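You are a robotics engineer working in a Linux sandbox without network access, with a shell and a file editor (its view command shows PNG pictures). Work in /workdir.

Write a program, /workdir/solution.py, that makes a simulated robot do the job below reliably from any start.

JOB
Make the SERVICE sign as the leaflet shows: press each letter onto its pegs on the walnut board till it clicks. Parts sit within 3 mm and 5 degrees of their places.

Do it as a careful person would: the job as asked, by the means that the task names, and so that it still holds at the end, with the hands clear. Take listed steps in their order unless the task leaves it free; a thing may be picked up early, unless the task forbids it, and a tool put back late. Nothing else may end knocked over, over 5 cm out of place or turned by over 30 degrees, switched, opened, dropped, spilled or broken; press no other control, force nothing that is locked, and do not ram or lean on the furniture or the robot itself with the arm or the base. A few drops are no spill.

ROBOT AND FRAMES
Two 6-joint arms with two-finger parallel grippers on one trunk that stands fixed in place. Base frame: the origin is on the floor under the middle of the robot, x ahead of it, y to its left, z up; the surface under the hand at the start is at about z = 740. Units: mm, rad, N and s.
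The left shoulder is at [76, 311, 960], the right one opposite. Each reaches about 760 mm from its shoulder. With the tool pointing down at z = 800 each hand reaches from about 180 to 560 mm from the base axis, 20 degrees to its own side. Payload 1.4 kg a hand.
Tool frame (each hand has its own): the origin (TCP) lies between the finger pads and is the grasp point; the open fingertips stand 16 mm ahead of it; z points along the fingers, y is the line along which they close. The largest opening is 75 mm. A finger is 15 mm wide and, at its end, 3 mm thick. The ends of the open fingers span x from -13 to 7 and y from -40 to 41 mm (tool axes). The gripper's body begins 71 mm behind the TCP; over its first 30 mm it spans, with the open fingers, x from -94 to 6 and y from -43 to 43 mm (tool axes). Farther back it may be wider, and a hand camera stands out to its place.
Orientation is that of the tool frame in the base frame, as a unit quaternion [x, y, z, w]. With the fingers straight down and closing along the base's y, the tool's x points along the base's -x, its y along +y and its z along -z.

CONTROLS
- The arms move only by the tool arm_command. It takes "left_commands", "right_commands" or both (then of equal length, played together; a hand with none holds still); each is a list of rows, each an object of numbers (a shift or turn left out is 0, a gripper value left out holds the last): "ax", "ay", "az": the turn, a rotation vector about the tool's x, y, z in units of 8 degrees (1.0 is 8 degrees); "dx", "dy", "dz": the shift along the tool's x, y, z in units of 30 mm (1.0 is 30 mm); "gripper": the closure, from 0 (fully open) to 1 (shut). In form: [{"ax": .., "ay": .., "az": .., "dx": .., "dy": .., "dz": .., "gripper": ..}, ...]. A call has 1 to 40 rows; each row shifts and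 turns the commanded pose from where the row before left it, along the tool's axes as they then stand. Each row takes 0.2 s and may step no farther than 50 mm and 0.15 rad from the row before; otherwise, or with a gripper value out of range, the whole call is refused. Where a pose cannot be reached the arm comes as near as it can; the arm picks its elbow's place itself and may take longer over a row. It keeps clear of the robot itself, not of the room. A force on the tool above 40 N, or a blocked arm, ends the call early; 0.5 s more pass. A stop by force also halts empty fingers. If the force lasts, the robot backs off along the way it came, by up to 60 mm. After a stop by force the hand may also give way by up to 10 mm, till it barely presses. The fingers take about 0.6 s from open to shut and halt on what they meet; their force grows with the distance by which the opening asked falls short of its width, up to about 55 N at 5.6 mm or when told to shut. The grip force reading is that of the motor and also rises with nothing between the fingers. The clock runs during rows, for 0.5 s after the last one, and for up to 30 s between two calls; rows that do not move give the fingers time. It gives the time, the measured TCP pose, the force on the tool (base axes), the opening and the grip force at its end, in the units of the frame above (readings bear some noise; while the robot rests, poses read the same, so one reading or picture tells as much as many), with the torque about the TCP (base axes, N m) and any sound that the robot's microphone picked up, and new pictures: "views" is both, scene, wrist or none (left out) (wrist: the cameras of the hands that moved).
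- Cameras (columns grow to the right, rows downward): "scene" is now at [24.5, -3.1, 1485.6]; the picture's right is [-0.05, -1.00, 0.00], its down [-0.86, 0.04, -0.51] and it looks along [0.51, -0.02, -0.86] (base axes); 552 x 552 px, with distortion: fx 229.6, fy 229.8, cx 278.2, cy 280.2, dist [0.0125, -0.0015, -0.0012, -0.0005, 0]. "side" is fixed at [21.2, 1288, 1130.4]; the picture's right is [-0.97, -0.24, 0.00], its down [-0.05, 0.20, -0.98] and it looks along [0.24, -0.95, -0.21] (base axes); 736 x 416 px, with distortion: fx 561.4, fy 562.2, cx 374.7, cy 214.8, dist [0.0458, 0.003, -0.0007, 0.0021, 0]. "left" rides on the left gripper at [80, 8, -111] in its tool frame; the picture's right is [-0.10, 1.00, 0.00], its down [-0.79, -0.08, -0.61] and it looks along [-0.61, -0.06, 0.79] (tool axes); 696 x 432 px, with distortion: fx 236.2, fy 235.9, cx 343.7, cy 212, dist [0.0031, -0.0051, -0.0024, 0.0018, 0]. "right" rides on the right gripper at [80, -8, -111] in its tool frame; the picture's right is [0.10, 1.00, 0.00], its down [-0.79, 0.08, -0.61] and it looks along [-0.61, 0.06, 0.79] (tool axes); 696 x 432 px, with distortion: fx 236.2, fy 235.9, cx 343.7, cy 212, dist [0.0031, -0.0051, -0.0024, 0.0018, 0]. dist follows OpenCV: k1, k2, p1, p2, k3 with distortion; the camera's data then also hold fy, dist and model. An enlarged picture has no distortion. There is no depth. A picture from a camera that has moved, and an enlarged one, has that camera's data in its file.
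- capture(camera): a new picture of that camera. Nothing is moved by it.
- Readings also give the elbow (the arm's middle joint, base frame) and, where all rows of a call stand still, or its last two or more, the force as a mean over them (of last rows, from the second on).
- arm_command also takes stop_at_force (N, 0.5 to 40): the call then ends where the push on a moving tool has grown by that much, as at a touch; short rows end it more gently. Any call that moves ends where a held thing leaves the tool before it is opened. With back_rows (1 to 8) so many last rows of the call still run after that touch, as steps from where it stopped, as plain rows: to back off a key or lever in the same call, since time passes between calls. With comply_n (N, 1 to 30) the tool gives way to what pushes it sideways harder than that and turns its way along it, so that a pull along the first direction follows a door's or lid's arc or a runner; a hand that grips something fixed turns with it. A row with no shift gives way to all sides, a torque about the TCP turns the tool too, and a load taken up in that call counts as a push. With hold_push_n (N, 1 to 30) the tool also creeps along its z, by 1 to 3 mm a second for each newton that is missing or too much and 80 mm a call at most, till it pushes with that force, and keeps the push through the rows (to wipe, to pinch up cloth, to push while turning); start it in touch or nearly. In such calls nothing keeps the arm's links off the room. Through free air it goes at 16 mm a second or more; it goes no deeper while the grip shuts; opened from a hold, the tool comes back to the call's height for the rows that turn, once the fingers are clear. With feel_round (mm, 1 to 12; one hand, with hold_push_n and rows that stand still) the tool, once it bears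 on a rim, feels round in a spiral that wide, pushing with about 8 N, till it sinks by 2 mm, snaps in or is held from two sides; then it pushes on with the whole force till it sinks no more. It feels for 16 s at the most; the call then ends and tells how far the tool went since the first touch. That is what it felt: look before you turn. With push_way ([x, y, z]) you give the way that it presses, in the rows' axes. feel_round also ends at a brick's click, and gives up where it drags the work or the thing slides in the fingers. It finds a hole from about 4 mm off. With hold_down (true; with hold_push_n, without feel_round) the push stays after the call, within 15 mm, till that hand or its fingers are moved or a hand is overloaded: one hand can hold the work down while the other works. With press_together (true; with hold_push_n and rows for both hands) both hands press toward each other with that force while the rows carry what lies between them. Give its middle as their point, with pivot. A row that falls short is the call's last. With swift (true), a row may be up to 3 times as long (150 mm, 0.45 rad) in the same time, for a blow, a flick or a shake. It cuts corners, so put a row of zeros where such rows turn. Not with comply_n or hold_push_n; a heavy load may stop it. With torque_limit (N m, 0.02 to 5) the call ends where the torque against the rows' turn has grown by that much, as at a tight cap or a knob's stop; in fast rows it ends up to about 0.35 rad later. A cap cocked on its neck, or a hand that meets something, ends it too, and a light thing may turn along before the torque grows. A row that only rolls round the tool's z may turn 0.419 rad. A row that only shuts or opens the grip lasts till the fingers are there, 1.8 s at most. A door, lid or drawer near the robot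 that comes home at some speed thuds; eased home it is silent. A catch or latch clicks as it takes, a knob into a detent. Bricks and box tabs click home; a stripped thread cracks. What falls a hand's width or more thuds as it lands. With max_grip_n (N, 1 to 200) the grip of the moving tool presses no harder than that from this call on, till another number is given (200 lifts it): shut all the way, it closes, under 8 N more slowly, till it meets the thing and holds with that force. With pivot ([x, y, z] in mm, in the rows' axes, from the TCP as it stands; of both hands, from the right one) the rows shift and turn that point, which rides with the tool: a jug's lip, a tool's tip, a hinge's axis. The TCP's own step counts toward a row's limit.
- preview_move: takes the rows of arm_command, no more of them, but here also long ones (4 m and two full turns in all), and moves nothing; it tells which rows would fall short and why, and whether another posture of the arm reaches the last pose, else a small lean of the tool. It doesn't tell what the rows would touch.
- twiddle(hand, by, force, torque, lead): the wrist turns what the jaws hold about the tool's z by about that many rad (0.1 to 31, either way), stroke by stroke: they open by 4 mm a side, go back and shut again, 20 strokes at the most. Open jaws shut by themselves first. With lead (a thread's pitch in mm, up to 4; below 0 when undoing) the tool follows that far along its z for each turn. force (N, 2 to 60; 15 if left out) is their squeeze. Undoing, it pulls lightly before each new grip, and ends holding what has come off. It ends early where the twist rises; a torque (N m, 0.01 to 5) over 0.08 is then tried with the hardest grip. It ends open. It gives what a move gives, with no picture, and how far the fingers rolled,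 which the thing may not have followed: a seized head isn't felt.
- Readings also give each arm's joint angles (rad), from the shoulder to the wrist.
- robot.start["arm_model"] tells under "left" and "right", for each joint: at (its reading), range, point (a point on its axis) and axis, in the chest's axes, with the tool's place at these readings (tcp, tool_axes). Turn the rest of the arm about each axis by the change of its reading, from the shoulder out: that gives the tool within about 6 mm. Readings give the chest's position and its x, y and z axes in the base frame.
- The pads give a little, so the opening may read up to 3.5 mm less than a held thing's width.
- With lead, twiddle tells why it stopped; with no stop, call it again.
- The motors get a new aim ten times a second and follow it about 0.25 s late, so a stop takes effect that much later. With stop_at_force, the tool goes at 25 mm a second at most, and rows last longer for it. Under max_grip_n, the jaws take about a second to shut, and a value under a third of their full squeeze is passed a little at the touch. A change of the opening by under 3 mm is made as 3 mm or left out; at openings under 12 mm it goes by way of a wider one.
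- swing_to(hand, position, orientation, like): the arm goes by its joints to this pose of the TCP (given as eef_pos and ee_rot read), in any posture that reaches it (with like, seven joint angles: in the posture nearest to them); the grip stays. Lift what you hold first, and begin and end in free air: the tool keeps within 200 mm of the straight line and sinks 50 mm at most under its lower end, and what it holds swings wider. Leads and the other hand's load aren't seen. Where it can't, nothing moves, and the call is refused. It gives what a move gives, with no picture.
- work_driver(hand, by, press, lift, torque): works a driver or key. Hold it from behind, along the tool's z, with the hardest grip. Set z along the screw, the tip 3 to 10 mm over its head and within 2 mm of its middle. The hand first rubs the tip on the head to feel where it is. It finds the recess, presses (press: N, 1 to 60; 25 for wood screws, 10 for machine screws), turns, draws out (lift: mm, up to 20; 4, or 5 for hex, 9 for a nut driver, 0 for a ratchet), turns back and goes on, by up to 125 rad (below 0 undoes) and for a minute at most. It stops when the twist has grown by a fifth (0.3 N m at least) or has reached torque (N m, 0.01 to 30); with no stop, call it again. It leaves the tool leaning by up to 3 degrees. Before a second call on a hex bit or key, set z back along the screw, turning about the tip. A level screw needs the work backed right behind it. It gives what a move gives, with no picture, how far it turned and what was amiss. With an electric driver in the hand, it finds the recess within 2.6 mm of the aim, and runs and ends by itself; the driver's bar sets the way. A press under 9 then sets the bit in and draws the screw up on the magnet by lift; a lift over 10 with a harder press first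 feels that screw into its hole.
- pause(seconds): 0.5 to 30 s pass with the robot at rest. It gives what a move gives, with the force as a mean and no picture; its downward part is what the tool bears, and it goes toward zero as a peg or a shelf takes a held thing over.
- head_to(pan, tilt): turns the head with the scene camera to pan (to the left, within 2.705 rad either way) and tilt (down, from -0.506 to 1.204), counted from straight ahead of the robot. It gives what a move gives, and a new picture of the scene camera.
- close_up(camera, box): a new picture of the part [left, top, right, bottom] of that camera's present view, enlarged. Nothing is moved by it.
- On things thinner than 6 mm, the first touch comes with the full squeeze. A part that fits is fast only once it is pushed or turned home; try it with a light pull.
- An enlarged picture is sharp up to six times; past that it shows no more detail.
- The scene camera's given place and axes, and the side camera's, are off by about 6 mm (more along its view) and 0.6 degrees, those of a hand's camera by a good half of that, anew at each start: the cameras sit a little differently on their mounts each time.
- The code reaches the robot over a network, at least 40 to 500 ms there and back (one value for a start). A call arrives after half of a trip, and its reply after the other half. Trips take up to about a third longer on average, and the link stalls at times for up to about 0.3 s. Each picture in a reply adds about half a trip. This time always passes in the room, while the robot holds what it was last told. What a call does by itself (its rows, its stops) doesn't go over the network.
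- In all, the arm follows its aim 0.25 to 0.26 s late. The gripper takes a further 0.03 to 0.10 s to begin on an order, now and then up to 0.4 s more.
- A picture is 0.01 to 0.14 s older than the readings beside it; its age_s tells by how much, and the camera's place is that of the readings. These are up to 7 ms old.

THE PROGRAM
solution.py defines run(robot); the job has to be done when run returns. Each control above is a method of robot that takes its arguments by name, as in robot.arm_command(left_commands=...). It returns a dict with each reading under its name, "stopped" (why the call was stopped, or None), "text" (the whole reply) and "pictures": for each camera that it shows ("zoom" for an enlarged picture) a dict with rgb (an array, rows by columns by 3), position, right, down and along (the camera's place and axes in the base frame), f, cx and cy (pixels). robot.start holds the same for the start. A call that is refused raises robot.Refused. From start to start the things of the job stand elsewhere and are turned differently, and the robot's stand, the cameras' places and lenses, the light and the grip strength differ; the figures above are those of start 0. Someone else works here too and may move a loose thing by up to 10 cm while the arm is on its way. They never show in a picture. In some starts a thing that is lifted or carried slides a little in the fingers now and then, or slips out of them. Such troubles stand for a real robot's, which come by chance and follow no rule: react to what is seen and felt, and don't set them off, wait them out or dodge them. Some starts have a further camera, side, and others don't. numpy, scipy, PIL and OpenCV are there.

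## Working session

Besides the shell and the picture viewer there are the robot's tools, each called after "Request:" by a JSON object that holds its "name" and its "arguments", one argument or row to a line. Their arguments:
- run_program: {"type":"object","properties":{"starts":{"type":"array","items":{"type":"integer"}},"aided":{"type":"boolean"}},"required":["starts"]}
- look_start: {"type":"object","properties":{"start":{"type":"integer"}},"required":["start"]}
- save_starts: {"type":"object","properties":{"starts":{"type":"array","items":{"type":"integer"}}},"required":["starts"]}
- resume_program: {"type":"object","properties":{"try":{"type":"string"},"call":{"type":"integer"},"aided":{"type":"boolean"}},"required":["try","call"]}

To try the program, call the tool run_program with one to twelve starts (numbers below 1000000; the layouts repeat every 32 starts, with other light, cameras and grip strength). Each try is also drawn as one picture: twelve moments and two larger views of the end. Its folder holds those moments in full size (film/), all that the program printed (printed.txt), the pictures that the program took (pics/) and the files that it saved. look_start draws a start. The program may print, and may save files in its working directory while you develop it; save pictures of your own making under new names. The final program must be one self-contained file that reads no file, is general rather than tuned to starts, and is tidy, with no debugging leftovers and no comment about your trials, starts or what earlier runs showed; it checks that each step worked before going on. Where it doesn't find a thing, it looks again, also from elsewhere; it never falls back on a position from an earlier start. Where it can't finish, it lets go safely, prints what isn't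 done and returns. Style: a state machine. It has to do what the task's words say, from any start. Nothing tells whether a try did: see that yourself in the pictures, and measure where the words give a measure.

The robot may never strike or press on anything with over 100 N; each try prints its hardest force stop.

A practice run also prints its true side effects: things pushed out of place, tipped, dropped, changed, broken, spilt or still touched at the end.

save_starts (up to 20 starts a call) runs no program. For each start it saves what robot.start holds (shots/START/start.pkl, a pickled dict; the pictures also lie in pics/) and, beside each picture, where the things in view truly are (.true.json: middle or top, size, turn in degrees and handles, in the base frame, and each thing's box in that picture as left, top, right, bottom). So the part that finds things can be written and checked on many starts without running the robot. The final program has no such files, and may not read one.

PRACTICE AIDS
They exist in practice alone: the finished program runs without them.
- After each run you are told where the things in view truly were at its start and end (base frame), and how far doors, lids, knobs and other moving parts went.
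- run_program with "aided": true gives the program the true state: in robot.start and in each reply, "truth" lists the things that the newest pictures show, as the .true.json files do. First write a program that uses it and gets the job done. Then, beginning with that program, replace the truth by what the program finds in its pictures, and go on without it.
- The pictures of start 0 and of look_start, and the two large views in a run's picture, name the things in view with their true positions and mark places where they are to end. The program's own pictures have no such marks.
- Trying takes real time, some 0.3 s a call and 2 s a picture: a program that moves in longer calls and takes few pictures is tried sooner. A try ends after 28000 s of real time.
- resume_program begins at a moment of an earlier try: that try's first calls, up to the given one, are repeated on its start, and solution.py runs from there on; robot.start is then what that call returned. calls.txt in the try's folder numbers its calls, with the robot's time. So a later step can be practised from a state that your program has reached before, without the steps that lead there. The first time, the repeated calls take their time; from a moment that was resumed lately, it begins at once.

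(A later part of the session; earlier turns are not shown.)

```bash
cd /workdir && cat src/p6_arm.py src/p7_plan.py
```

```text
# ---------------------------------------------------------------- the arms

OPEN, EMPTY = 75.0, 8.0  # fingers that shut to less than EMPTY hold nothing
FINGER_EDGE = np.array([(-21.8, 0, -3), (-5.3, 0, 16.1), (6, 0, 16), (6, 2.7, 16), (6, 7.5, -11), (6, 11.2, -20)])
FINGER_PROFILE = np.array([(6, 3, 16), (-5.3, 3, 16), (6, 5, 4), (-16, 5, 4), (6, 8, -10), (-27, 8, -10),
                           (6, 13, -25), (-34, 13, -25)])  # x, thickness, z


def finger_corners(opening):
    """Corner points of each of the two fingers, in the tool's frame."""
    one = np.vstack([FINGER_PROFILE * (1, 0, 1), FINGER_PROFILE]) + (0, opening / 2, 0)
    return one, one * (1, -1, 1)


def finger_edges():
    """The outline of the open fingers as their hand camera sees it."""
    corners = FINGER_EDGE + (0, OPEN / 2, 0)
    normals = [(0, -1, 0), (0, -1, 0), (0, 0, 1), (0, 1, 0), (0, 1, 0)]
    parts = []
    for a, b, normal, count in zip(corners, corners[1:], normals, (10, 5, 3, 10, 8)):
        points = a + np.outer((np.arange(count) + 1) / (count + 1), b - a)
        for mirror in ((1, 1, 1), (1, -1, 1)):
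            tangents, outward = (np.tile(v * np.array(mirror), (count, 1)) for v in (unit(b - a), normal))
            parts.append(Edges.of(points * mirror, tangents, outward, DARK))
    return Edges.join(parts)


def eased(count):
    """Shares of a way in so many steps, starting and ending slowly."""
    t = np.arange(1, count + 1) / count
    return t - 0.7 * np.sin(2 * np.pi * t) / (2 * np.pi)


class Arm:
    """One arm with its camera, and a running estimate of how its readings differ from the truth.

    The estimate holds six joint zeros, a step of the arm's base and a step of the tool that is
    valid near the latest look only. All poses that go in and out are true ones, except for
    `reading` and `aim`.
    """
    STIFFNESS = np.array([75e3, 75e3, 70e3, 13e3, 13e3, 13e3])  # N mm per rad
    LOCAL = np.r_[[1.5] * 3, radians([0.4] * 3)]
    SPREAD = np.r_[radians([1.2, 1.5, 1.5, 2, 2, 3]), 8, 8, 5, radians([0.4] * 3), LOCAL]

    def __init__(self, robot, side, sounds):
        """sounds is the set that takes in what the microphone picks up."""
        self.robot, self.side, self.reply = robot, side, robot.start
        self.kin = Kinematics(robot.start, side)
        self.aim, self.sounds = self.reading, sounds
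        self.adrift = False  # whether the aim is known only roughly, as after a stop
        self.held = None  # the frame of the letter in the fingers, in the tool's frame
        self.lens = View(robot.start['pictures'][side] if side in robot.start['pictures']
                         else robot.capture(camera=side)['pictures'][side])
        self.mount = inverse(self.reading) @ self.lens.pose
        self.errors, self.covariance = np.zeros(18), np.diag(self.SPREAD ** 2)
        self.looked_at = self.kin.joints(self.reading)[0]
        self.home = pose(about(2, 1.3 * SIDES[side]) @ DOWN, self.kin.base + (60, 220 * SIDES[side], 40))

    # -- readings

    @property
    def reading(self):
        rotation = Rotation.from_quat(self.reply[self.side + '_ee_rot']).as_matrix()
        return pose(rotation, self.reply[self.side + '_eef_pos'])

    @property
    def opening(self):
        return self.reply[self.side + '_opening']

    @property
    def force(self):
        return np.array(self.reply[self.side + '_contact_force'])

    @property
    def tool(self):
        return self.tool_at(self.kin.joints(self.reading)[0], self.errors)

    def stand(self, errors):
        return nudge(shift(*self.kin.base), errors[6:12]) @ shift(*-self.kin.base)

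    def tool_at(self, q, errors):
        return nudge(self.stand(errors) @ self.kin.forward(q + errors[:6]), errors[12:])

    def joints_for(self, tools):
        """Joint readings at true poses, and the least room left to a limit there, roughly in mm."""
        local = inverse(nudge(np.eye(4), self.errors[12:]))
        q, stretch = self.kin.joints(inverse(self.stand(self.errors)) @ tools @ local)
        q = q - self.errors[:6]
        room = np.minimum(q - self.kin.limits[:, 0], self.kin.limits[:, 1] - q).min(-1)
        return q, np.minimum(np.minimum(stretch, 120 * (q[..., 2] - self.kin.crook - 0.15)), 150 * room)

    def reading_for(self, tools):
        return self.kin.forward(self.joints_for(tools)[0])

    # -- looking

    def picture(self, points=None, border=14):
        """A picture of the hand camera, enlarged to these base-frame points, with the fingers masked."""
        camera = self.tool @ self.mount
        box = None if points is None else self.lens.box(apply(inverse(camera), points), border)
        if box is None:
            view = View(self.robot.capture(camera=self.side)['pictures'][self.side])
        else:
            view = View(self.robot.close_up(camera=self.side, box=box)['pictures']['zoom'])
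        view.pose = camera
        for finger in finger_corners(self.opening):
            view.hide(apply(inverse(self.mount), finger))
        return view

    def find_fingers(self):
        """Measure where the camera sits on the hand, from the outline of the open fingers."""
        edges, nominal = finger_edges(), inverse(self.mount)
        box = self.lens.box(apply(nominal, edges.points), 26)
        view = View(self.robot.close_up(camera=self.side, box=box)['pictures']['zoom'])
        guess = slide(view, nominal, edges, grid_steps((9, 1), (8, 1), (9, 3)), 1.0)[0]
        result = fit(view, guess, lambda eye: edges, np.r_[2.5, 2.5, 3.5, radians([0.25] * 3)], 2.0, nominal)
        if result.share > 0.7:
            self.mount = inverse(result.frame)
        return result.share > 0.7

    def learn(self, result, believed, spread):
        """Take in a fit of a thing that is believed to be at a frame within a spread; returns its best frame."""
        q = self.kin.joints(self.reading)[0]
        keep = np.r_[np.ones(12), np.full(6, 0.98 * np.exp(-np.linalg.norm(q - self.looked_at) / 1.5))]
        self.looked_at, start = q, self.errors * keep
        covariance = self.covariance * np.outer(keep, keep) + np.diag((1 - keep ** 2) * self.SPREAD ** 2)
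        doubt = np.diag(np.asarray(spread, float) ** 2)
        noise = doubt + np.linalg.inv(result.information + np.diag([1e-3] * 3 + [10.0] * 3))

        def miss(errors):
            return offset(believed, self.tool_at(q, errors) @ self.mount @ result.frame)

        errors = start
        for _ in range(3):
            now = miss(errors)
            slopes = np.stack([(miss(errors + probe) - now) / 1e-5 for probe in 1e-5 * np.eye(18)], 1)
            gain = covariance @ slopes.T @ np.linalg.inv(slopes @ covariance @ slopes.T + noise)
            errors = start - gain @ (now + slopes @ (start - errors))
        self.errors, self.covariance = errors, (np.eye(18) - gain @ slopes) @ covariance
        return nudge(believed, doubt @ np.linalg.solve(noise, miss(errors)))

    # -- moving

    def follow(self, aims, opening=None, lag=60):
        """Send the arm through these aims, one row each. It has to end within lag (mm) of the last."""
        rows = []
        for before, aim in zip([self.aim, *aims], aims):
            step = offset(before, aim)
            values = np.r_[step[:3] / 30, np.degrees(step[3:]) / 8]
            rows.append(dict(zip(('dx', 'dy', 'dz', 'ax', 'ay', 'az'), values.tolist())))
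        if opening is not None:
            rows[0]['gripper'] = float(np.clip(1 - opening / OPEN, 0, 1))
        for first in range(0, len(rows), 40):
            self.reply = self.robot.arm_command(**{self.side + '_commands': rows[first:first + 40]})
            self.aim = aims[min(first + 40, len(rows)) - 1]
            self.sounds.update(sound for sound in ('snap', 'pop') if sound in str(self.reply.get('heard')))
            short = 'out of reach' in self.reply['text'] or distance(self.aim, self.reading)[0] > lag
            trouble = self.reply['stopped'] or short and 'it fell short'
            if trouble:
                self.aim, self.adrift = self.reading, True
            if self.held is not None and self.opening < EMPTY:
                self.held, trouble = None, 'the letter slipped out'
            if trouble:
                raise Setback(f'{self.side} arm: {trouble}')

    def line_to(self, aim, stride=25.0):
        step = offset(self.aim, aim)
        count = np.ceil(1.7 * max(np.linalg.norm(step[:3]) / stride, np.linalg.norm(step[3:]) / 0.13, 0.01))
        return [nudge(self.aim, share * step) for share in eased(int(count))]

    def corrected(self, target, gain=1.0):
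        """The aim, changed by as much as the tool is off this target."""
        return nudge(self.aim, gain * offset(self.reading, self.reading_for(target)))

    def move(self, target, opening=None, stride=25.0):
        self.follow(self.line_to(self.corrected(target), stride), opening)

    def settle(self, target, tolerance, tries=4):
        """Work the tool onto a target against the joints' friction, which is strongest up and down."""
        for _ in range(tries):
            apart = np.linalg.norm((self.tool - target)[:3, 3] * (1, 1, 0.4))
            if apart < tolerance and distance(self.tool, target)[1] < tolerance / 60:
                break
            self.follow(self.line_to(self.corrected(target, 0.85), 8))

    def sink(self, target, near, patience=3, stride=3.0):
        """Lower the tool onto a target in short steps that keep it right over it and bear only lightly on
        what it meets. Ends near the target or where the tool sinks no more; returns the height that is left."""
        deepest = min((self.aim - self.reading)[2, 3], 0) - 25
        height = lowest = (self.tool - target)[2, 3]
        stalls = 0
        while height > near and stalls < patience:
            resting = self.force[2] > 2.5 or (self.aim - self.reading)[2, 3] < deepest
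            self.follow(self.line_to(self.corrected(raised(target, max(height - stride * (not resting), 0)), 0.9), 4))
            height = (self.tool - target)[2, 3]
            stalls = 0 if height < lowest - 1 else stalls + (resting or self.force[2] > 1.6)
            lowest = min(lowest, height)
            note('   sink', (self.tool - target)[:3, 3], self.force)
        return height

    def grip(self, opening):
        self.follow([self.aim] * 2, opening)

    def wait(self, seconds):
        self.follow([self.aim] * int(seconds / 0.2))

    def anchor(self):
        """In free air, set the aim to a known pose again."""
        aim, self.adrift = self.reading, False
        self.reply = self.robot.swing_to(hand=self.side, position=aim[:3, 3].tolist(),
                                         orientation=Rotation.from_matrix(aim[:3, :3]).as_quat().tolist(),
                                         like=list(self.reply[self.side + '_joint angles']))
        self.aim = self.reading if self.reply['stopped'] else aim

    def give(self, q, point):
        """How far each joint's aim has to lie beyond it per newton that a point of the tool pushes down."""
        heights = apply(self.kin.forward(q + 1e-5 * np.eye(7, 6)), point[None])[:, 0, 2]
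        return (heights[6] - heights[:6]) / 1e-5 / self.STIFFNESS

    def press(self, point):
        """Push straight down with a point of the tool, harder and harder till something snaps or the arm
        gives way, and ease off. Returns whether the push got to its full force."""
        rest, load, touch = self.kin.joints(self.aim)[0], 0.0, self.reading
        give = self.give(self.kin.joints(self.reading)[0], point)
        while 'snap' not in self.sounds and self.force[2] < 30 and load < 44 and distance(touch, self.reading)[0] < 9:
            more = np.clip(28 - self.force[2], 2, 12 if load < 12 else 4)
            self.follow(self.kin.forward(rest + np.outer(load + more * eased(3), give)), lag=200)
            load += more
            note('   press', round(load, 1), self.tool[:3, 3], self.force)
        firm = self.force[2] > 25
        self.follow(self.kin.forward(rest + np.outer(load * (1 - eased(8)), give)))
        return firm


# ---------------------------------------------------------------- planning

HOVER = 55.0       # height over a grip from which the hand looks, and at which letters travel
PITCHES = (-24, -12, 0, 10, 20, 28, 35, 42, 48)
STEEP_PITCHES = (-32, 52, 56)
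TURN_OVER = (-28, 44)
SAG, SLIDE = 8.0, 14.0  # how far a travelling tool may hang below its way, and a letter below its hold
ARCHES = sorted(((out, 0, up) for up in (0, 12, 25, 40, 60, 85, 120) for out in (0, -30, 30, -70, 70, 120)),
                key=lambda arch: np.hypot(0.6 * arch[0], arch[2]))


@dataclass(frozen=True)
class Grip:
    """Where the fingers meet a letter, in its frame, and the direction in which they close.

    Only a snug grip serves to put the letter on its pegs. In a rough one it may turn as the fingers shut.
    """
    x: float
    y: float
    degrees: float
    width: float
    style: str = 'snug'
    gap: float = 9.0

    @property
    def opening(self):
        return min(self.width + 2 * self.gap, OPEN)

    @property
    def cost(self):
        return {'snug': 0, 'tight': 1.5, 'rough': 2 + self.width / 100}[self.style]

    def tool(self, thickness, flipped, pitch):
        """The tool's pose in the letter's frame, with the fingers leaning away from the camera by pitch."""
        lean = about(1, -radians(pitch)) @ DOWN
        x, z = np.meshgrid(np.linspace(0, 1, 12), np.linspace(-14, 16, 31))
        pad = np.stack([6 - x * (11.3 + 0.86 * (16 - z)), 0 * x, z], -1).reshape(-1, 3) @ lean.T
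        floor = min(np.interp(pitch, (48, 56), (3, 10)), thickness - 7)
        height = floor - thickness - pad[:, 2].min()
        touching = pad[pad[:, 2] + height < 0, 0]
        heading = pose(about(2, radians(self.degrees - 90 + 180 * flipped)), (self.x, self.y, 0))
        return heading @ pose(lean, (-touching.mean(), 0, height))


GRIPS = {
    'S': [Grip(-0.3, 15, 32, 46), Grip(0.3, -15, 32, 46), Grip(0, 0, 90, 72, 'tight')],
    'E': [Grip(-2, 0, 0, 40), Grip(0, 0, 90, 72, 'tight')],
    'R': [Grip(-0.8, 13, 0, 47.4), Grip(-16, 0, 90, 72, 'tight')],
    'V': [Grip(16.8, 24, -14.7, 14, gap=4.5), Grip(-16.8, 24, 14.7, 14, gap=4.5)],
    'I': [Grip(0, 0, 0, 14), Grip(0, 0, 90, 72, 'tight')],
    'C': [Grip(-17.5, 0, 0, 14), Grip(0, 0, 90, 71.6, 'tight')],
    'lying I': [Grip(0, 0, 0, 19), Grip(0, 0, 90, 72, 'tight')],
}

# Where the fingertips press a letter home: (x, y, directions of the line between them, their opening).
ANY_WAY = range(0, 180, 15)
PRESSES = {'S': (0, 0, ANY_WAY, 0), 'E': (-1, 0, ANY_WAY, 0), 'R': (-15, -3, ANY_WAY, 0), 'V': (0, 13, [0], 25),
           'I': (0, 0, ANY_WAY, 0), 'C': (-8.75, -14.5, [114, 121, 128], 31)}


def rough_grips(shape):
    """Grips right across a letter, from all sides, wherever its two walls are fairly square to the fingers."""
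    for degrees in range(0, 180, 8):
        heading = about(2, radians(degrees))
        rim = shape.rim.moved(pose(heading.T))
        for along in range(-28, 29, 7):
            apart = np.abs(rim.points[:, 1] - along)
            walls, band = rim[apart < 4], rim.points[apart < 13, 0]
            order = np.argsort(walls.points[:, 0])
            if len(order) < 4 or np.ptp(band) > 65:
                continue
            if min(-walls.normals[order[:2], 0].max(), walls.normals[order[-2:], 0].min()) > 0.81:
                x, y, _ = heading @ ((band.min() + band.max()) / 2, along, 0)
                yield Grip(x, y, degrees, np.ptp(band), 'rough', 7)


@dataclass
class Hold:
    """A way to hold a letter: the tool's pose in the letter's frame."""
    arm: Arm
    grip: Grip
    flipped: bool
    pitch: float
    tool: np.ndarray

    @property
    def effort(self):
        return 1 + self.grip.cost + (self.pitch / 60) ** 2


@dataclass
class Leg:
    """One pick of a letter; it ends on the table at `stage` or, without one, on the board or turned over."""
    letter: Letter
    hold: Hold
    stage: np.ndarray
    cost: float


def hand_points(side, opening):
    """Points on the hand in the tool's frame, each with the room that it needs."""
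    fingers = np.vstack(finger_corners(opening))
    body = [(x, y, z) for x, z in ((-60, -42), (-94, -60), (6, -60), (-94, -100), (6, -100), (-94, -140))
            for y in (-45, -15, 15, 45)]
    camera = [(x, 8 * SIDES[side] + y, z) for x, z in ((64, -103), (86, -103), (99, -117), (80, -131))
              for y in (-22, 0, 22)]
    return np.vstack([fingers, body, camera]), np.r_[[2.0] * len(fingers), [7.0] * len(body), [4.0] * len(camera)]


class Room:
    """Boxes that the arms keep clear of."""

    def __init__(self, boxes):
        self.backs = inverse(np.array([frame for frame, _ in boxes]))
        self.halves = np.array([half for _, half in boxes])

    def gaps(self, points):
        local = np.einsum('bij,...j->...bi', self.backs[:, :3, :3], points) + self.backs[:, :3, 3]
        beyond = np.abs(local) - self.halves
        return (np.linalg.norm(np.maximum(beyond, 0), axis=-1) + np.minimum(beyond.max(-1), 0)).min(-1)

    def clearance(self, arm, tools, opening, load=np.zeros((0, 3))):
        """For each tool pose, the least spare room round the arm, the hand and points of its load."""
        points, needs = hand_points(arm.side, opening)
        hand = apply(tools, np.vstack([points, load]))
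        hand = np.minimum(self.gaps(hand), hand[..., 2] - TABLE_Z) - np.r_[needs, [3.0] * len(load)]
        q = arm.joints_for(tools)[0]
        as_read = Room([STAND]).gaps(apply(arm.kin.forward(q), points)) - needs - 7
        elbow, joint, link = arm.kin.chain(q + arm.errors[:6])
        wrist = apply(link, np.array([(0, 0, 0), (-50, 0, -10), (-100, 0, 0)]))
        limbs = np.concatenate([wrist, np.stack([joint, (joint + elbow) / 2], -2)], -2)
        limbs = self.gaps(apply(arm.stand(arm.errors), limbs)) - 48
        return np.concatenate([hand, as_read, limbs], -1).min(-1)

    def admits(self, arm, tools, opening, hover, slack=0.0):
        """Whether the hand is clear of everything at these poses and on its way straight up from them."""
        way = np.array([raised(tools, height) for height in np.linspace(0, hover, 5)])
        return self.clearance(arm, way, opening).min() > -slack


def reach_cost(arm, tools, hover):
    room = np.minimum(arm.joints_for(tools)[1], arm.joints_for(raised(tools, hover))[1])
    return np.where(room > 3, 0.8 * np.exp(-np.abs(room) / 10) + 8 * np.exp(-np.abs(room) / 3), np.inf)


class Planner:
    """Finds the cheapest chain of picks that brings a letter to its place, or turns it over."""

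    def __init__(self, arms, room, letter, goal, failures):
        """goal is the letter's frame when it is home; failures are the holds that did not work on it."""
        self.arms, self.room, self.letter, self.failures = arms, room, letter, failures
        self.goal = None if letter.turned else goal
        self.holds = self.holds_with(GRIPS[letter.kind], PITCHES)

    def holds_with(self, grips, pitches):
        thickness = self.letter.shape.thickness
        return [Hold(arm, grip, flipped, pitch, grip.tool(thickness, flipped, pitch))
                for grip in grips for flipped in (False, True) for pitch in pitches for arm in self.arms]

    def effort(self, hold):
        alike = [one for one in self.failures if (one.arm, one.grip) == (hold.arm, hold.grip)]
        return hold.effort + sum(0.3 + 0.7 * (one.pitch == hold.pitch) for one in alike)

    def add_rough_holds(self):
        """For a letter that is hard to get at: add the best few rough holds that fit it where it lies."""
        grips = [*GRIPS[self.letter.kind], *rough_grips(self.letter.shape)]
        holds = self.holds_with(grips, PITCHES + STEEP_PITCHES)
        tools = self.letter.frame @ np.array([hold.tool for hold in holds])
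        reach = {arm: reach_cost(arm, tools, HOVER) for arm in self.arms}
        costs = np.array([reach[hold.arm][k] + self.effort(hold) for k, hold in enumerate(holds)])
        best = (holds[k] for k in np.argsort(costs) if np.isfinite(costs[k]))
        self.holds += islice((hold for hold in best if self.is_clear(hold, self.letter.frame)), 12)

    def sweep(self, hold, last):
        """The tool's poses in the letter's frame that a pick with this hold takes in."""
        if last and self.goal is None:
            return np.array([hold.grip.tool(self.letter.shape.thickness, hold.flipped, pitch) for pitch in TURN_OVER])
        return hold.tool[None]

    def is_clear(self, hold, frame, last=False):
        return self.room.admits(hold.arm, frame @ self.sweep(hold, last), hold.grip.opening, HOVER)

    def ending(self, hold):
        """What it costs to do the last pick with this hold."""
        if self.goal is None:
            return 0 if hold.grip.style == 'tight' and hold.pitch == 20 else np.inf
        tool = self.goal @ hold.tool
        if hold.grip.style != 'snug' or not self.room.admits(hold.arm, tool, hold.grip.width + 8, 30):
            return np.inf
        return reach_cost(hold.arm, tool, 30) + (hold.pitch / 26) ** 4

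    def costs(self, frames, last, usable):
        table = np.full((len(frames), len(self.holds)), np.inf)
        for k in np.flatnonzero(usable):
            hold = self.holds[k]
            table[:, k] = reach_cost(hold.arm, frames[:, None] @ self.sweep(hold, last), HOVER).max(1)
        return table

    def first_leg(self, stages, stage_costs):
        """The first pick of the best chain, or None; stages are frames at which the letter may be set down."""
        ending = np.array([self.ending(hold) for hold in self.holds])
        effort = np.array([self.effort(hold) for hold in self.holds])
        frames = np.concatenate([self.letter.frame[None], stages])
        final = self.costs(frames, True, np.isfinite(ending)) + ending + effort
        reach = self.costs(frames, False, np.ones(len(self.holds)))
        for _ in range(1500):
            chain, cost = self.cheapest(final, reach, effort, np.r_[np.inf, stage_costs])
            if not np.isfinite(cost):
                break
            blocked = [(i, k, last) for i, k, last in chain if not self.is_clear(self.holds[k], frames[i], last)]
            if not blocked:
                return Leg(self.letter, self.holds[chain[0][1]], frames[chain[1][0]] if chain[1:] else None, cost)
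            for i, k, last in blocked:
                (final if last else reach)[i, k] = np.inf
        return None

    @staticmethod
    def cheapest(final, reach, effort, parking):
        """The best chain of up to three picks, as (frame, hold, whether last) at each pick and set-down."""
        levels = [(final, None)]
        for _ in range(2):
            onward = reach + (levels[-1][0].min(1) + parking)[:, None]
            levels.append((reach + onward.min(0) + effort, onward.argmin(0)))
        best = int(np.argmin([table[0].min() for table, _ in levels]))
        chain, at = [], 0
        for table, stage in levels[best::-1]:
            k = table[at].argmin()
            chain.append((at, k, stage is None))
            if stage is not None:
                at = stage[k]
                chain.append((at, k, False))
        return chain, levels[best][0][0].min()


def press_pose(arm, room, frame, kind):
    """The tool's pose for pressing the letter at this frame, the point of it that touches, and the opening."""
    x, y, directions, opening = PRESSES[kind]
    options = []
    for degrees in (one + flip for one in directions for flip in (-90, 90)):
        for pitch in PITCHES:
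            tip = np.array([np.clip(pitch, -5.3, 6), 0, 16])
            tool = frame @ pose(about(2, radians(degrees)) @ about(1, -radians(pitch)) @ DOWN, (x, y, 0)) @ shift(*-tip)
            strain = np.linalg.norm(arm.give(arm.joints_for(tool)[0], tip)[3:])
            options.append((reach_cost(arm, tool, 20) + 150 * strain + 0.4 * distance(arm.tool, tool)[1], tool, tip))
    for cost, tool, tip in sorted(options, key=lambda option: option[0]):
        if np.isfinite(cost) and room.clearance(arm, raised(tool, 6), opening) > 0:
            return tool, tip, opening
    raise Setback(f'the {arm.side} hand cannot reach the {kind} to press it')


def free_path(arm, room, target, opening, load):
    """Tool poses from here to the target: straight in the joints, or arched up and out to clear things."""
    start, end = arm.joints_for(arm.tool)[0], arm.joints_for(target)[0]

    def way(phases, arch):
        straight = arm.tool_at(start + np.outer(1 - np.cos(phases), end - start) / 2, arm.errors)
        return pose(position=np.outer(np.sin(phases), arch)) @ straight

    def spare(arch):
        tools = way(phases, arch)
        gap = np.minimum(*(room.clearance(arm, raised(tools, -sag), opening, load) for sag in (0, SAG)))
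        from_ends = np.linalg.norm(tools[:, None, :3, 3] - tools[[0, -1], :3, 3], axis=-1)
        wanted = np.minimum((gap[[0, -1]] - 1.5 + 0.15 * np.maximum(from_ends - 10, 0)).min(1), 8)
        play = arm.joints_for(tools)[1]
        return min((gap - wanted).min(), 5 * (play.min() - min(play[0] - 0.5, play[-1] - 0.5, 3)))

    phases, best, best_spare = np.linspace(0, np.pi, 61), None, -np.inf
    for arch in ARCHES:
        if best_spare < 0 and (now := spare(arch)) > best_spare:
            best, best_spare = arch, now
    tools = way(phases, best)
    steps = np.array([distance(a, b) for a, b in zip(tools, tools[1:])]) / (44, 0.13)
    turns = np.abs(np.diff(arm.joints_for(tools)[0][:, :3], axis=0)) / 0.13
    rows = np.r_[0, np.cumsum(np.c_[steps, turns].max(1) + 1e-6)]
    note('   arch', best, round(best_spare, 1))
    return way(np.interp(rows[-1] * eased(int(1.7 * rows[-1]) + 2), rows, phases), best)
```

```bash
cd /workdir && cat src/p8_job.py
```

```text
# ---------------------------------------------------------------- the job

def note(*a):
    pass


LYING, TILTED = (8, 8, 1.5, 0.01, 0.01, 0.2), (10, 10, 8, 0.15, 0.15, 0.2)
ON_TABLE = (1e3, 1e3, 0.3, 0.003, 0.003, 10)


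class Job:
    """The state machine. Each state does one step, checks it and returns the next state."""
    MOST_VISITS = 24  # to any one state, for any one place
    MOST_DOUBTS = 3   # times that the work goes back to an earlier place

    def __init__(self, robot):
        self.robot, self.sounds = robot, set()
        self.arms = [Arm(robot, side, self.sounds) for side in SIDES]
        self.board = self.head_mount = self.leaflet = self.spots = None
        self.letters = []   # the loose ones
        self.filled = set()  # the places that have a letter on their pegs
        self.place = 0      # the place being worked on; the letters before it are fast
        self.arm = self.letter = self.leg = self.pitches = None
        self.visits, self.failures = Counter(), []
        self.calibrated, self.firm_presses, self.retreats, self.doubts = False, 0, 0, 0

    def step(self, state):
        self.visits[state.__name__] += 1
        if self.visits[state.__name__] > self.MOST_VISITS:
            state = self.finish
        try:
            return state()
        except (Setback, self.robot.Refused) as trouble:
            print(f'{state.__name__}: {trouble}')
            return None if state == self.finish else self.recover

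    def go_to_place(self, index):
        self.sounds.discard('snap')
        self.place, self.visits, self.failures, self.firm_presses = index, Counter(), [], 0

    # -- what the states know

    @property
    def goal(self):
        return self.board @ seat(self.place)

    @property
    def seated(self):
        return [Letter(PLACES[i][0], self.board @ seat(i)) for i in sorted(self.filled)]

    def room(self, without=None):
        boxes = [STAND] + [letter.box for letter in self.letters + self.seated if letter is not without]
        if self.board is not None:
            boxes += [(self.board @ shift(*middle), half) for middle, half in BOARD_BOXES]
        return Room(boxes + [self.leaflet] if self.leaflet else boxes)

    def off_board(self, frame):
        """How far this frame's origin is outside the board's outline."""
        return (np.abs((inverse(self.board) @ frame)[:2, 3]) - BOARD_HALF[:2]).max()

    def on_pegs(self):
        turns = (0, np.pi) if self.letter.kind in SYMMETRIC else (0,)
        steps = (offset(self.goal, self.letter.frame @ pose(about(2, angle))) for angle in turns)
        return not self.letter.turned and any(
            np.hypot(*step[:2]) < 2.5 and step[2] < CATCH + 2.5 and np.linalg.norm(step[3:]) < 0.07 for step in steps)

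    def can_take(self, tool, opening, hover):
        """Whether the working hand can get to this pose from above."""
        clear = self.room(self.letter).admits(self.arm, tool, opening, hover, 1.5)
        return clear and self.arm.joints_for(np.array([tool, raised(tool, hover)]))[1].min() > 1.5

    def stages(self, letter):
        """Frames at which the letter could be set down, and a cost for each."""
        spots = self.spots + (0, 0, TABLE_Z + letter.shape.thickness)
        gaps = self.room(letter).gaps(spots - (0, 0, 5))
        spots, gaps = spots[gaps > 56], gaps[gaps > 56]
        detour = np.linalg.norm(spots - (letter.middle + self.goal[:3, 3]) / 2, axis=1)
        edge = np.exp((250 - spots[:, 0]) / 30) + np.exp((np.abs(spots[:, 1]) - 600) / 60)
        costs = 0.5 * np.exp((56 - gaps) / 20) + detour / 2500 + 0.4 * edge
        yaws = radians(np.arange(0, 360, 22.5))
        return pose(about(2, yaws), spots[:, None]).reshape(-1, 4, 4), np.repeat(costs, len(yaws))

    def grounded(self, tool):
        """This pose of the tool, at the height where the held letter or a fingertip meets the table."""
        letter = apply(tool @ self.arm.held, self.letter.shape.corners)
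        fingers = apply(tool, np.vstack(finger_corners(self.arm.opening)))
        return raised(tool, TABLE_Z - min(letter[:, 2].min(), fingers[:, 2].min() - 1))

    # -- moves that the states share

    def travel(self, arm, target, opening=None):
        """Move a hand through free air, with the letter if it holds one."""
        if arm.adrift:
            arm.anchor()
        carrying = arm.held is not None
        load = np.zeros((0, 3))
        if carrying:
            corners = self.letter.shape.corners
            load = apply(arm.held, np.vstack([corners, corners - (0, 0, SLIDE)]))
        room = self.room(self.letter if carrying else None)
        path = free_path(arm, room, target, max(opening or 0, arm.opening), load)
        note('travel', arm.side, target[:3, 3], len(path))
        arm.follow(arm.reading_for(path), opening)
        arm.settle(target, 4, 2)

    def park(self, arms):
        for arm in arms:
            if distance(arm.tool, arm.home)[0] > 40:
                self.travel(arm, arm.home, OPEN)

    def let_go(self, opening, height):
        self.arm.held = None
        self.arm.grip(opening)
        self.arm.move(raised(self.arm.tool, height), stride=12)

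    # -- looks that the states share

    def head_views(self, pan):
        """The head camera's picture of the table, and close-ups of its left, middle and right."""
        whole = View(self.robot.head_to(pan=pan, tilt=1.05)['pictures']['scene'])
        corners = lattice([170, 830], [-660, 660]).reshape(-1, 3) + (0, 0, TABLE_Z)
        pixels = whole.pixels(apply(inverse(whole.pose), corners))
        low, high = pixels.min(0), pixels.max(0)
        size = max(high[1] - low[1], (high[0] - low[0] + 80) / 3)
        top, views = (low[1] + high[1] - size) / 2, [whole]
        for left in np.linspace(low[0], high[0] - size, 3):
            box = np.clip([left, top, left + size, top + size], 0, np.tile(whole.size, 2)).astype(int)
            views.append(View(self.robot.close_up(camera='scene', box=box.tolist())['pictures']['zoom']))
        return views

    def loose_letters(self, views):
        """The letters in these pictures that are not home: flat on the table, or on or against the board."""
        hide_letters(views, self.seated)
        flat = find_letters(Chart(views, *AREA, TABLE_Z + 19), LYING)
        letters = [one for one in flat if self.off_board(one.frame) > 5]
        for letter in letters:
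            letter.frame = level(letter.frame, TABLE_Z + letter.shape.thickness)
        missing = Counter(place[0] for place in PLACES) - Counter(one.name for one in letters + self.seated)
        if missing:
            hide_letters(views, letters)
            letters += [one for one in find_letters(Chart(views, *AREA, BOARD_Z + 20), TILTED) if one.name in missing]
        return letters

    def sight_board(self, arm, view, slack, most=np.inf):
        """Measure the board in a hand camera's picture, which tells where that hand truly is.
        A hand that seems more than most (mm) off its readings may still be swinging."""
        result = track_board(view, inverse(view.pose) @ self.board, self.filled, slack)
        note('board', round(result.share, 2), offset(self.board, view.pose @ result.frame) * DEG)
        if result.share < 0.5 or distance(view.pose, self.board @ inverse(result.frame))[0] > most:
            return False
        arm.learn(result, self.board, np.r_[[0.05] * 3, [1e-4] * 3])
        view.pose = arm.tool @ arm.mount
        return True

    def picture_round(self, frame):
        """A close-up of the letter at this frame; on the board, with a good stretch of that too."""
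        corners = apply(frame, self.letter.shape.corners)
        if self.off_board(frame) > 5:
            return self.arm.picture(corners, 26)
        along = (inverse(self.board) @ frame)[0, 3]
        stretch = apply(self.board, lattice((along - 75, along + 75), (-60, 60)).reshape(-1, 3))
        return self.arm.picture(np.vstack([corners, stretch]), 6)

    def sight_letter(self, slack):
        """Measure the letter, which should lie within slack (mm) of where it is believed to; returns the picture."""
        arm, letter = self.arm, self.letter
        view = self.picture_round(letter.frame)
        found = find_again(view, letter, slack)
        if found is None:
            raise Setback(f'the {letter.kind} is not where it was')
        letter.kind, result = found
        letter.frame = view.pose @ result.frame
        flat = level(letter.frame, TABLE_Z + letter.shape.thickness)
        if tilt_of(letter.frame) < 0.1 and abs(letter.middle[2] - flat[2, 3]) < 12 and self.off_board(flat) > 5:
            letter.frame = level(arm.learn(result, flat, ON_TABLE), flat[2, 3])
            view.pose = arm.tool @ arm.mount
        elif self.off_board(flat) < 5:
            view.hide(apply(result.frame, letter.shape.corners))
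            self.sight_board(arm, view, 8)
            letter.frame = view.pose @ result.frame
        return view

    def sight_held(self):
        """Measure how the letter sits in the fingers. Returns the picture with the letter masked, or None."""
        arm, shape = self.arm, self.letter.shape
        view = self.picture_round(arm.tool @ arm.held)
        expected, heading = inverse(arm.mount) @ arm.held, about(2, radians(self.leg.hold.grip.degrees))
        for steps in (grid_steps((3, 1), (4, 1), (6, 2), yaw=(0.06, 0.03)),
                      grid_steps((4, 2), (18, 2), (18, 3), roll=(0.56, 0.08), yaw=(0.1, 0.1)),
                      grid_steps((14, 2), (14, 2), (4, 4), yaw=(0.7, 0.05))):
            steps = (steps.reshape(-1, 3) @ heading.T).reshape(-1, 6)
            result = track_letter(view, expected, shape, steps, (5, 8, 8, 0.2, 0.2, 0.2))
            note('held', round(result.share, 2), round(STENCILS.likeness(view, result.frame, self.letter.kind), 2), offset(expected, result.frame) * DEG)
            if result.share > 0.7:
                arm.held = arm.mount @ result.frame
                view.hide(apply(result.frame, shape.corners))
                return view
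        return None

    def sight_both(self, slack):
        """Measure the held letter against the board, in one picture."""
        for slack, most in ((slack, slack), (16, np.inf)):
            view = self.sight_held()
            if view is not None and self.sight_board(self.arm, view, slack, most):
                note('  letter vs home', offset(self.goal, self.arm.tool @ self.arm.held) * DEG)
                return
            self.arm.wait(1.5)
        raise Setback(f'the {self.letter.kind} and the board are not both seen')

    # -- the states

    def survey(self):
        """With the arms out of the way, map the table with the head camera."""
        self.park(self.arms)
        views = self.head_views(0.0 if self.board is not None else 0.2 * (self.visits['survey'] % 3 - 1))
        if self.board is None:
            self.board, self.head_mount = measure_board(views)
        for view in views:
            view.pose = view.pose @ self.head_mount
        self.letters = self.loose_letters(views)
        chart = Chart(views, *AREA, TABLE_Z)
        self.leaflet = self.leaflet or find_leaflet(chart)
        self.spots = find_spots(chart, self.letters)
        note('survey', self.board[:3, 3], [(one.kind, one.middle.round().tolist()) for one in self.letters])
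        return self.choose if self.calibrated else self.calibrate

    def calibrate(self):
        """Let each hand look at its fingers and, from three sides, at the board."""
        for arm in self.arms:
            side, slack, fingers_found = SIDES[arm.side], 30, False
            for back, y, heading, pitch in ((95, 230, -15, 0), (105, 90, 30, 15), (15, 170, -70, 5)):
                lean = about(2, radians(side * heading)) @ about(1, -radians(pitch)) @ DOWN
                target = pose(lean, (self.board[0, 3] - back, side * y, BOARD_Z + 110))
                if arm.joints_for(target)[1] > 5:
                    self.travel(arm, target, OPEN)
                    fingers_found = fingers_found or arm.find_fingers()
                    slack = 12 if self.sight_board(arm, arm.picture(), slack) else slack
            note('errors', fingers_found, arm.mount[:3, 3], np.degrees(arm.errors[:6]), arm.errors[6:9], np.degrees(arm.errors[9:12]))
            if slack > 12:
                raise Setback(f'the {arm.side} hand does not see the board')
            self.park([arm])
        self.calibrated = True
        return self.choose

    def search(self):
        """Look for the next letter with the hand cameras, from several places."""
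        for arm in self.arms:
            for x, y in ((290, 110), (300, 440), (480, 450), (490, 130)):
                heading = np.arctan2(SIDES[arm.side] * y - arm.kin.base[1], x - arm.kin.base[0])
                target = pose(about(2, heading) @ about(1, -(x - 290) / 700) @ DOWN, (x, SIDES[arm.side] * y, TABLE_Z + 130))
                if arm.joints_for(target)[1] < 5 or self.room().clearance(arm, target, OPEN) < 5:
                    continue
                self.travel(arm, target, OPEN)
                found = [one for one in self.loose_letters([arm.picture()]) if one.name == PLACES[self.place][0]]
                if found:
                    self.letters += found
                    return self.choose
            self.park([arm])
        return self.survey if self.visits['search'] < 3 else self.finish

    def choose(self):
        """Choose the letter for the next place, and how to pick it up."""
        if 'pop' in self.sounds and self.doubts < self.MOST_DOUBTS:
            print('A letter came loose; going over them all again.')
            self.sounds.discard('pop')
            self.doubts += 1
            self.go_to_place(0)
        if self.place == len(PLACES):
            return self.review
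        if self.place in self.filled:
            return self.revisit
        letters = [one for one in self.letters if one.name == PLACES[self.place][0]]
        letters = [one for one in letters if self.off_board(one.frame) < 30] or letters
        if not letters:
            return self.search
        plans = []
        for rough in (False, True):
            for letter in letters:
                for angle in (0, np.pi) if letter.kind in SYMMETRIC else (0,):
                    variant = replace(letter, frame=letter.frame @ pose(about(2, angle)))
                    planner = Planner(self.arms, self.room(letter), variant, self.goal, self.failures)
                    if rough:
                        planner.add_rough_holds()
                    leg = planner.first_leg(*self.stages(letter))
                    plans += [(leg, letter)] if leg else []
            if plans and min(leg.cost for leg, _ in plans) < 5:
                break
        if not plans:
            raise Setback(f'no hand can get at the {letters[0].kind}')
        self.leg, letter = min(plans, key=lambda plan: plan[0].cost)
        self.arm, self.letter = self.leg.hold.arm, self.leg.letter
        self.letters[self.letters.index(letter)] = self.letter
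        note('PLAN', self.letter.kind, self.letter.middle, round(self.leg.cost, 2), self.arm.side, self.leg.hold.grip, self.leg.hold.flipped, self.leg.hold.pitch, None if self.leg.stage is None else (self.leg.stage[:2, 3], round(np.degrees(yaw_of(self.leg.stage)))))
        return self.approach

    def approach(self):
        """Bring the hand over the letter and see how it lies."""
        arm, letter, hold = self.arm, self.letter, self.leg.hold
        believed = letter.kind, letter.turned
        self.park([other for other in self.arms if other is not arm])
        self.travel(arm, raised(letter.frame @ hold.tool, HOVER), OPEN)
        view = self.sight_letter(24)
        seen = inverse(view.pose) @ letter.frame
        if letter.kind == 'I':
            letter.face_down = shows_holes(view, seen, 0, 0)
        if self.on_pegs():
            return self.inspect
        if believed != (letter.kind, letter.turned):
            return self.choose
        if not self.can_take(raised(letter.frame @ hold.tool, 1), hold.grip.opening, HOVER):
            return self.choose
        self.pitches = None
        if letter.turned and self.leg.stage is None:
            near = np.sign(inverse(seen)[0, 3]) * letter.shape.half[0]
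            towards = letter.face_down or shows_holes(view, seen, near, -letter.shape.half[2])
            self.pitches = TURN_OVER if towards else TURN_OVER[::-1]
            hold.tool = hold.grip.tool(letter.shape.thickness, hold.flipped, self.pitches[0])
            self.travel(arm, raised(letter.frame @ hold.tool, 30))
        return self.grasp

    def grasp(self):
        """Lower the fingers beside the letter, shut them and lift."""
        arm, letter, hold, grip = self.arm, self.letter, self.leg.hold, self.leg.hold.grip
        self.failures.append(hold)
        over = letter.shape.thickness + 4
        arm.move(raised(letter.frame @ hold.tool, over), grip.opening)
        arm.settle(raised(letter.frame @ hold.tool, over), 2)
        self.sight_letter(8)
        target = letter.frame @ hold.tool
        narrow = grip.opening - grip.width < 12
        arm.settle(raised(target, over - 2), 0.8 if narrow else 2, 6)
        if arm.sink(target, 1.0, stride=3 if narrow else 5) > 5:
            raise Setback(f'the fingers do not get down beside the {letter.kind}')
        held = inverse(arm.tool) @ letter.frame
        held[1, 3] = inverse(hold.tool)[1, 3]
        arm.grip(0)
        note('shut', arm.opening, arm.reply[arm.side + '_grasp_force'], offset(target, arm.tool) * DEG)
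        if not (EMPTY if grip.style == 'rough' else grip.width - 4.5) < arm.opening < grip.width + 2.5:
            self.let_go(grip.opening, HOVER)
            raise Setback(f'the fingers did not close on the {letter.kind}')
        self.failures.pop()
        arm.held, self.firm_presses = held, 0
        self.sounds.discard('snap')
        if self.pitches:
            return self.turn_over
        arm.move(raised(target, HOVER))
        arm.settle(raised(target, HOVER), 4, 2)
        return self.align if self.leg.stage is None else self.set_down

    def turn_over(self):
        """Tip the I, held by its ends, most of a quarter turn, and let it settle on its next side."""
        arm, letter = self.arm, self.letter
        start, middle = raised(arm.tool, 12), shift(*(arm.held @ shift(z=-letter.shape.half[2]))[:3, 3])
        angles = radians(self.pitches[0] - self.pitches[1]) * eased(18)
        tools = start @ middle @ pose(about(1, angles)) @ inverse(middle)
        arm.move(start)
        arm.follow(arm.reading_for(tools))
        target = self.grounded(tools[-1])
        arm.settle(raised(target, 7), 2)
        arm.sink(raised(target, -1), 1.0, 2)
        note('turned', arm.opening, offset(target, arm.tool) * DEG)
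        letter.kind, letter.face_down = 'lying I' if letter.kind == 'I' else 'I', False
        letter.frame = pose(letter.frame[:3, :3], (*(arm.tool @ middle)[:2, 3], TABLE_Z + letter.shape.thickness))
        self.let_go(OPEN, HOVER)
        return self.choose

    def unload(self):
        """Find a free place on the table for a letter that cannot go where it was meant to."""
        arm, hold = self.arm, self.leg.hold
        stages, costs = self.stages(self.letter)
        tools = stages @ hold.tool
        costs += reach_cost(arm, tools, HOVER) + np.linalg.norm(tools - arm.tool, axis=(1, 2)) / 500
        for k in np.argsort(costs)[:400]:
            if self.can_take(tools[k], hold.grip.opening, HOVER):
                self.leg.stage = stages[k]
                return self.set_down
        return self.finish

    def set_down(self):
        """Set the letter on the table, for a better hold or for the other hand."""
        arm, letter, hold, stage = self.arm, self.letter, self.leg.hold, self.leg.stage
        self.travel(arm, raised(stage @ hold.tool, HOVER))
        seen = self.sight_held() is not None
        target = self.grounded(stage @ inverse(arm.held))
        if not self.can_take(raised(target, 3), hold.grip.opening, HOVER):
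            target = self.grounded(stage @ hold.tool)
        arm.move(raised(target, 9 if seen else 40))
        if arm.sink(raised(target, -3), 1.0, 2, 3 if seen else 5) > 11 and self.visits['unload'] % 3 < 2:
            self.spots = self.spots[np.linalg.norm((self.spots - stage[:3, 3])[:, :2], axis=1) > 110]
            raise Setback(f'the {letter.kind} does not get down to the table')
        letter.frame = level(arm.tool @ arm.held, stage[2, 3])
        self.let_go(min(arm.opening + 2 * hold.grip.gap, OPEN), HOVER)
        return self.choose

    def align(self):
        """Carry the letter over its place and line it up above the pegs."""
        self.travel(self.arm, raised(self.goal @ inverse(self.arm.held), 36))
        self.sight_both(10)
        return self.insert

    def insert(self):
        """Lower the letter onto its pegs and let go of it."""
        arm = self.arm
        for _ in range(4):
            if not self.can_take(raised(self.goal @ inverse(arm.held), 4), arm.opening + 6, 30):
                break
            arm.move(raised(self.goal @ inverse(arm.held), 14), stride=10)
            arm.settle(raised(self.goal @ inverse(arm.held), 13), 1.5)
            self.sight_both(6)
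            arm.settle(raised(self.goal @ inverse(arm.held), 11), 0.8)
            if arm.sink(self.goal @ inverse(arm.held), CATCH + 1, 5) < 4.2:
                self.letter.frame = raised(self.goal, CATCH)
                self.let_go(self.leg.hold.grip.width + 9, 32)
                return self.inspect
        self.failures.append(self.leg.hold)
        raise Setback(f'the {self.letter.kind} does not go onto its pegs')

    def revisit(self):
        """Bring a hand over a letter that was put on its pegs earlier, to inspect and press it anew."""
        self.arm = min(self.arms, key=lambda arm: np.linalg.norm(arm.kin.base - self.goal[:3, 3]))
        self.letter = Letter(PLACES[self.place][0], self.goal)
        self.letters.append(self.letter)
        self.filled.remove(self.place)
        self.park([other for other in self.arms if other is not self.arm])
        self.travel(self.arm, raised(press_pose(self.arm, self.room(), self.goal, self.letter.kind)[0], 35), OPEN)
        return self.inspect

    def inspect(self):
        """See whether the letter is on its pegs. It is fast once it has clicked, or gives no more under full force."""
        self.sight_letter(8)
        note('INSPECT', self.letter.kind, offset(self.goal, self.letter.frame) * DEG, 'snap' in self.sounds)
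        if not self.on_pegs():
            return self.choose
        if 'snap' not in self.sounds and self.firm_presses < 3:
            return self.press
        self.letters.remove(self.letter)
        self.filled.add(self.place)
        self.go_to_place(self.place + 1)
        return self.choose

    def press(self):
        """Press the letter with the fingertips till it clicks."""
        arm, view_from = self.arm, self.arm.tool
        target, tip, opening = press_pose(arm, self.room(), raised(self.goal, CATCH), self.letter.kind)
        note('press pose', np.degrees(np.arccos(-target[2, 2])), distance(arm.tool, target))
        self.travel(arm, raised(target, 16), opening)
        arm.move(raised(target, 6), stride=10)
        arm.sink(raised(target, -2), 1.0, 2)
        self.firm_presses += arm.press(tip)
        arm.move(raised(target, 18), stride=12)
        self.travel(arm, view_from, OPEN)
        return self.inspect

    def review(self):
        """With the hands away, see with the head camera that every letter is still in its place."""
        self.park(self.arms)
        whole = View(self.robot.head_to(pan=0.0, tilt=1.05)['pictures']['scene'])
        corners = apply(inverse(whole.pose @ self.head_mount) @ self.board, lattice((-240, 240), (-70, 70)).reshape(-1, 3))
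        view = View(self.robot.close_up(camera='scene', box=whole.box(corners, 6))['pictures']['zoom'])
        board = track_board(view, inverse(view.pose @ self.head_mount) @ self.board, self.filled, 8).frame
        for index, (kind, _, _) in enumerate(PLACES):
            result = fit(view, board @ seat(index), SHAPES[kind].edges, LYING, 3.0)
            apart, twist = distance(board @ seat(index), result.frame)
            note('review', kind, round(result.share, 2), round(apart, 1), round(np.degrees(twist), 1))
            if (result.share < 0.6 or apart > 3 or twist > 0.08) and self.doubts < self.MOST_DOUBTS:
                print(f'The {kind} does not look right; going over it again.')
                self.doubts += 1
                self.go_to_place(index)
                return self.choose
        return self.finish

    def recover(self):
        """After a setback: get the hands clear, then put down what they hold or look at the table again."""
        for arm in self.arms:
            if arm.held is not None:
                arm.wait(0.6)
            rise = TABLE_Z + 75 - arm.tool[2, 3]
            if rise > 8 or self.room().clearance(arm, arm.tool, arm.opening) < 0:
                ways = np.array([shift(out, 0, max(rise, 15)) @ arm.tool for out in (0, 25, -25, 50)])
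                room = np.minimum(self.room().clearance(arm, ways, arm.opening), arm.joints_for(ways)[1])
                ranked = np.argsort(-np.minimum(room, 3), kind='stable')
                self.retreats += 1
                arm.move(ways[ranked[(self.retreats - 1) // 2 % len(ways)]], stride=12)
                self.retreats = 0
        return self.unload if any(arm.held is not None for arm in self.arms) else self.survey

    def finish(self):
        """Lay down a letter that is still in the hand, and take the hands away."""
        if self.arm and self.arm.held is not None:
            self.arm.sink(self.grounded(self.arm.tool), 1.0, 2, 6)
            self.let_go(self.leg.hold.grip.opening, HOVER)
        self.park(self.arms)


def run(robot):
    job = Job(robot)
    state = job.survey
    while state:
        state = job.step(state)
    missing = [place[0] for place in PLACES[job.place:]]
    print(f"Not done: {', '.join(missing)} not pressed on." if missing else 'Done: the sign reads SERVICE.')
```

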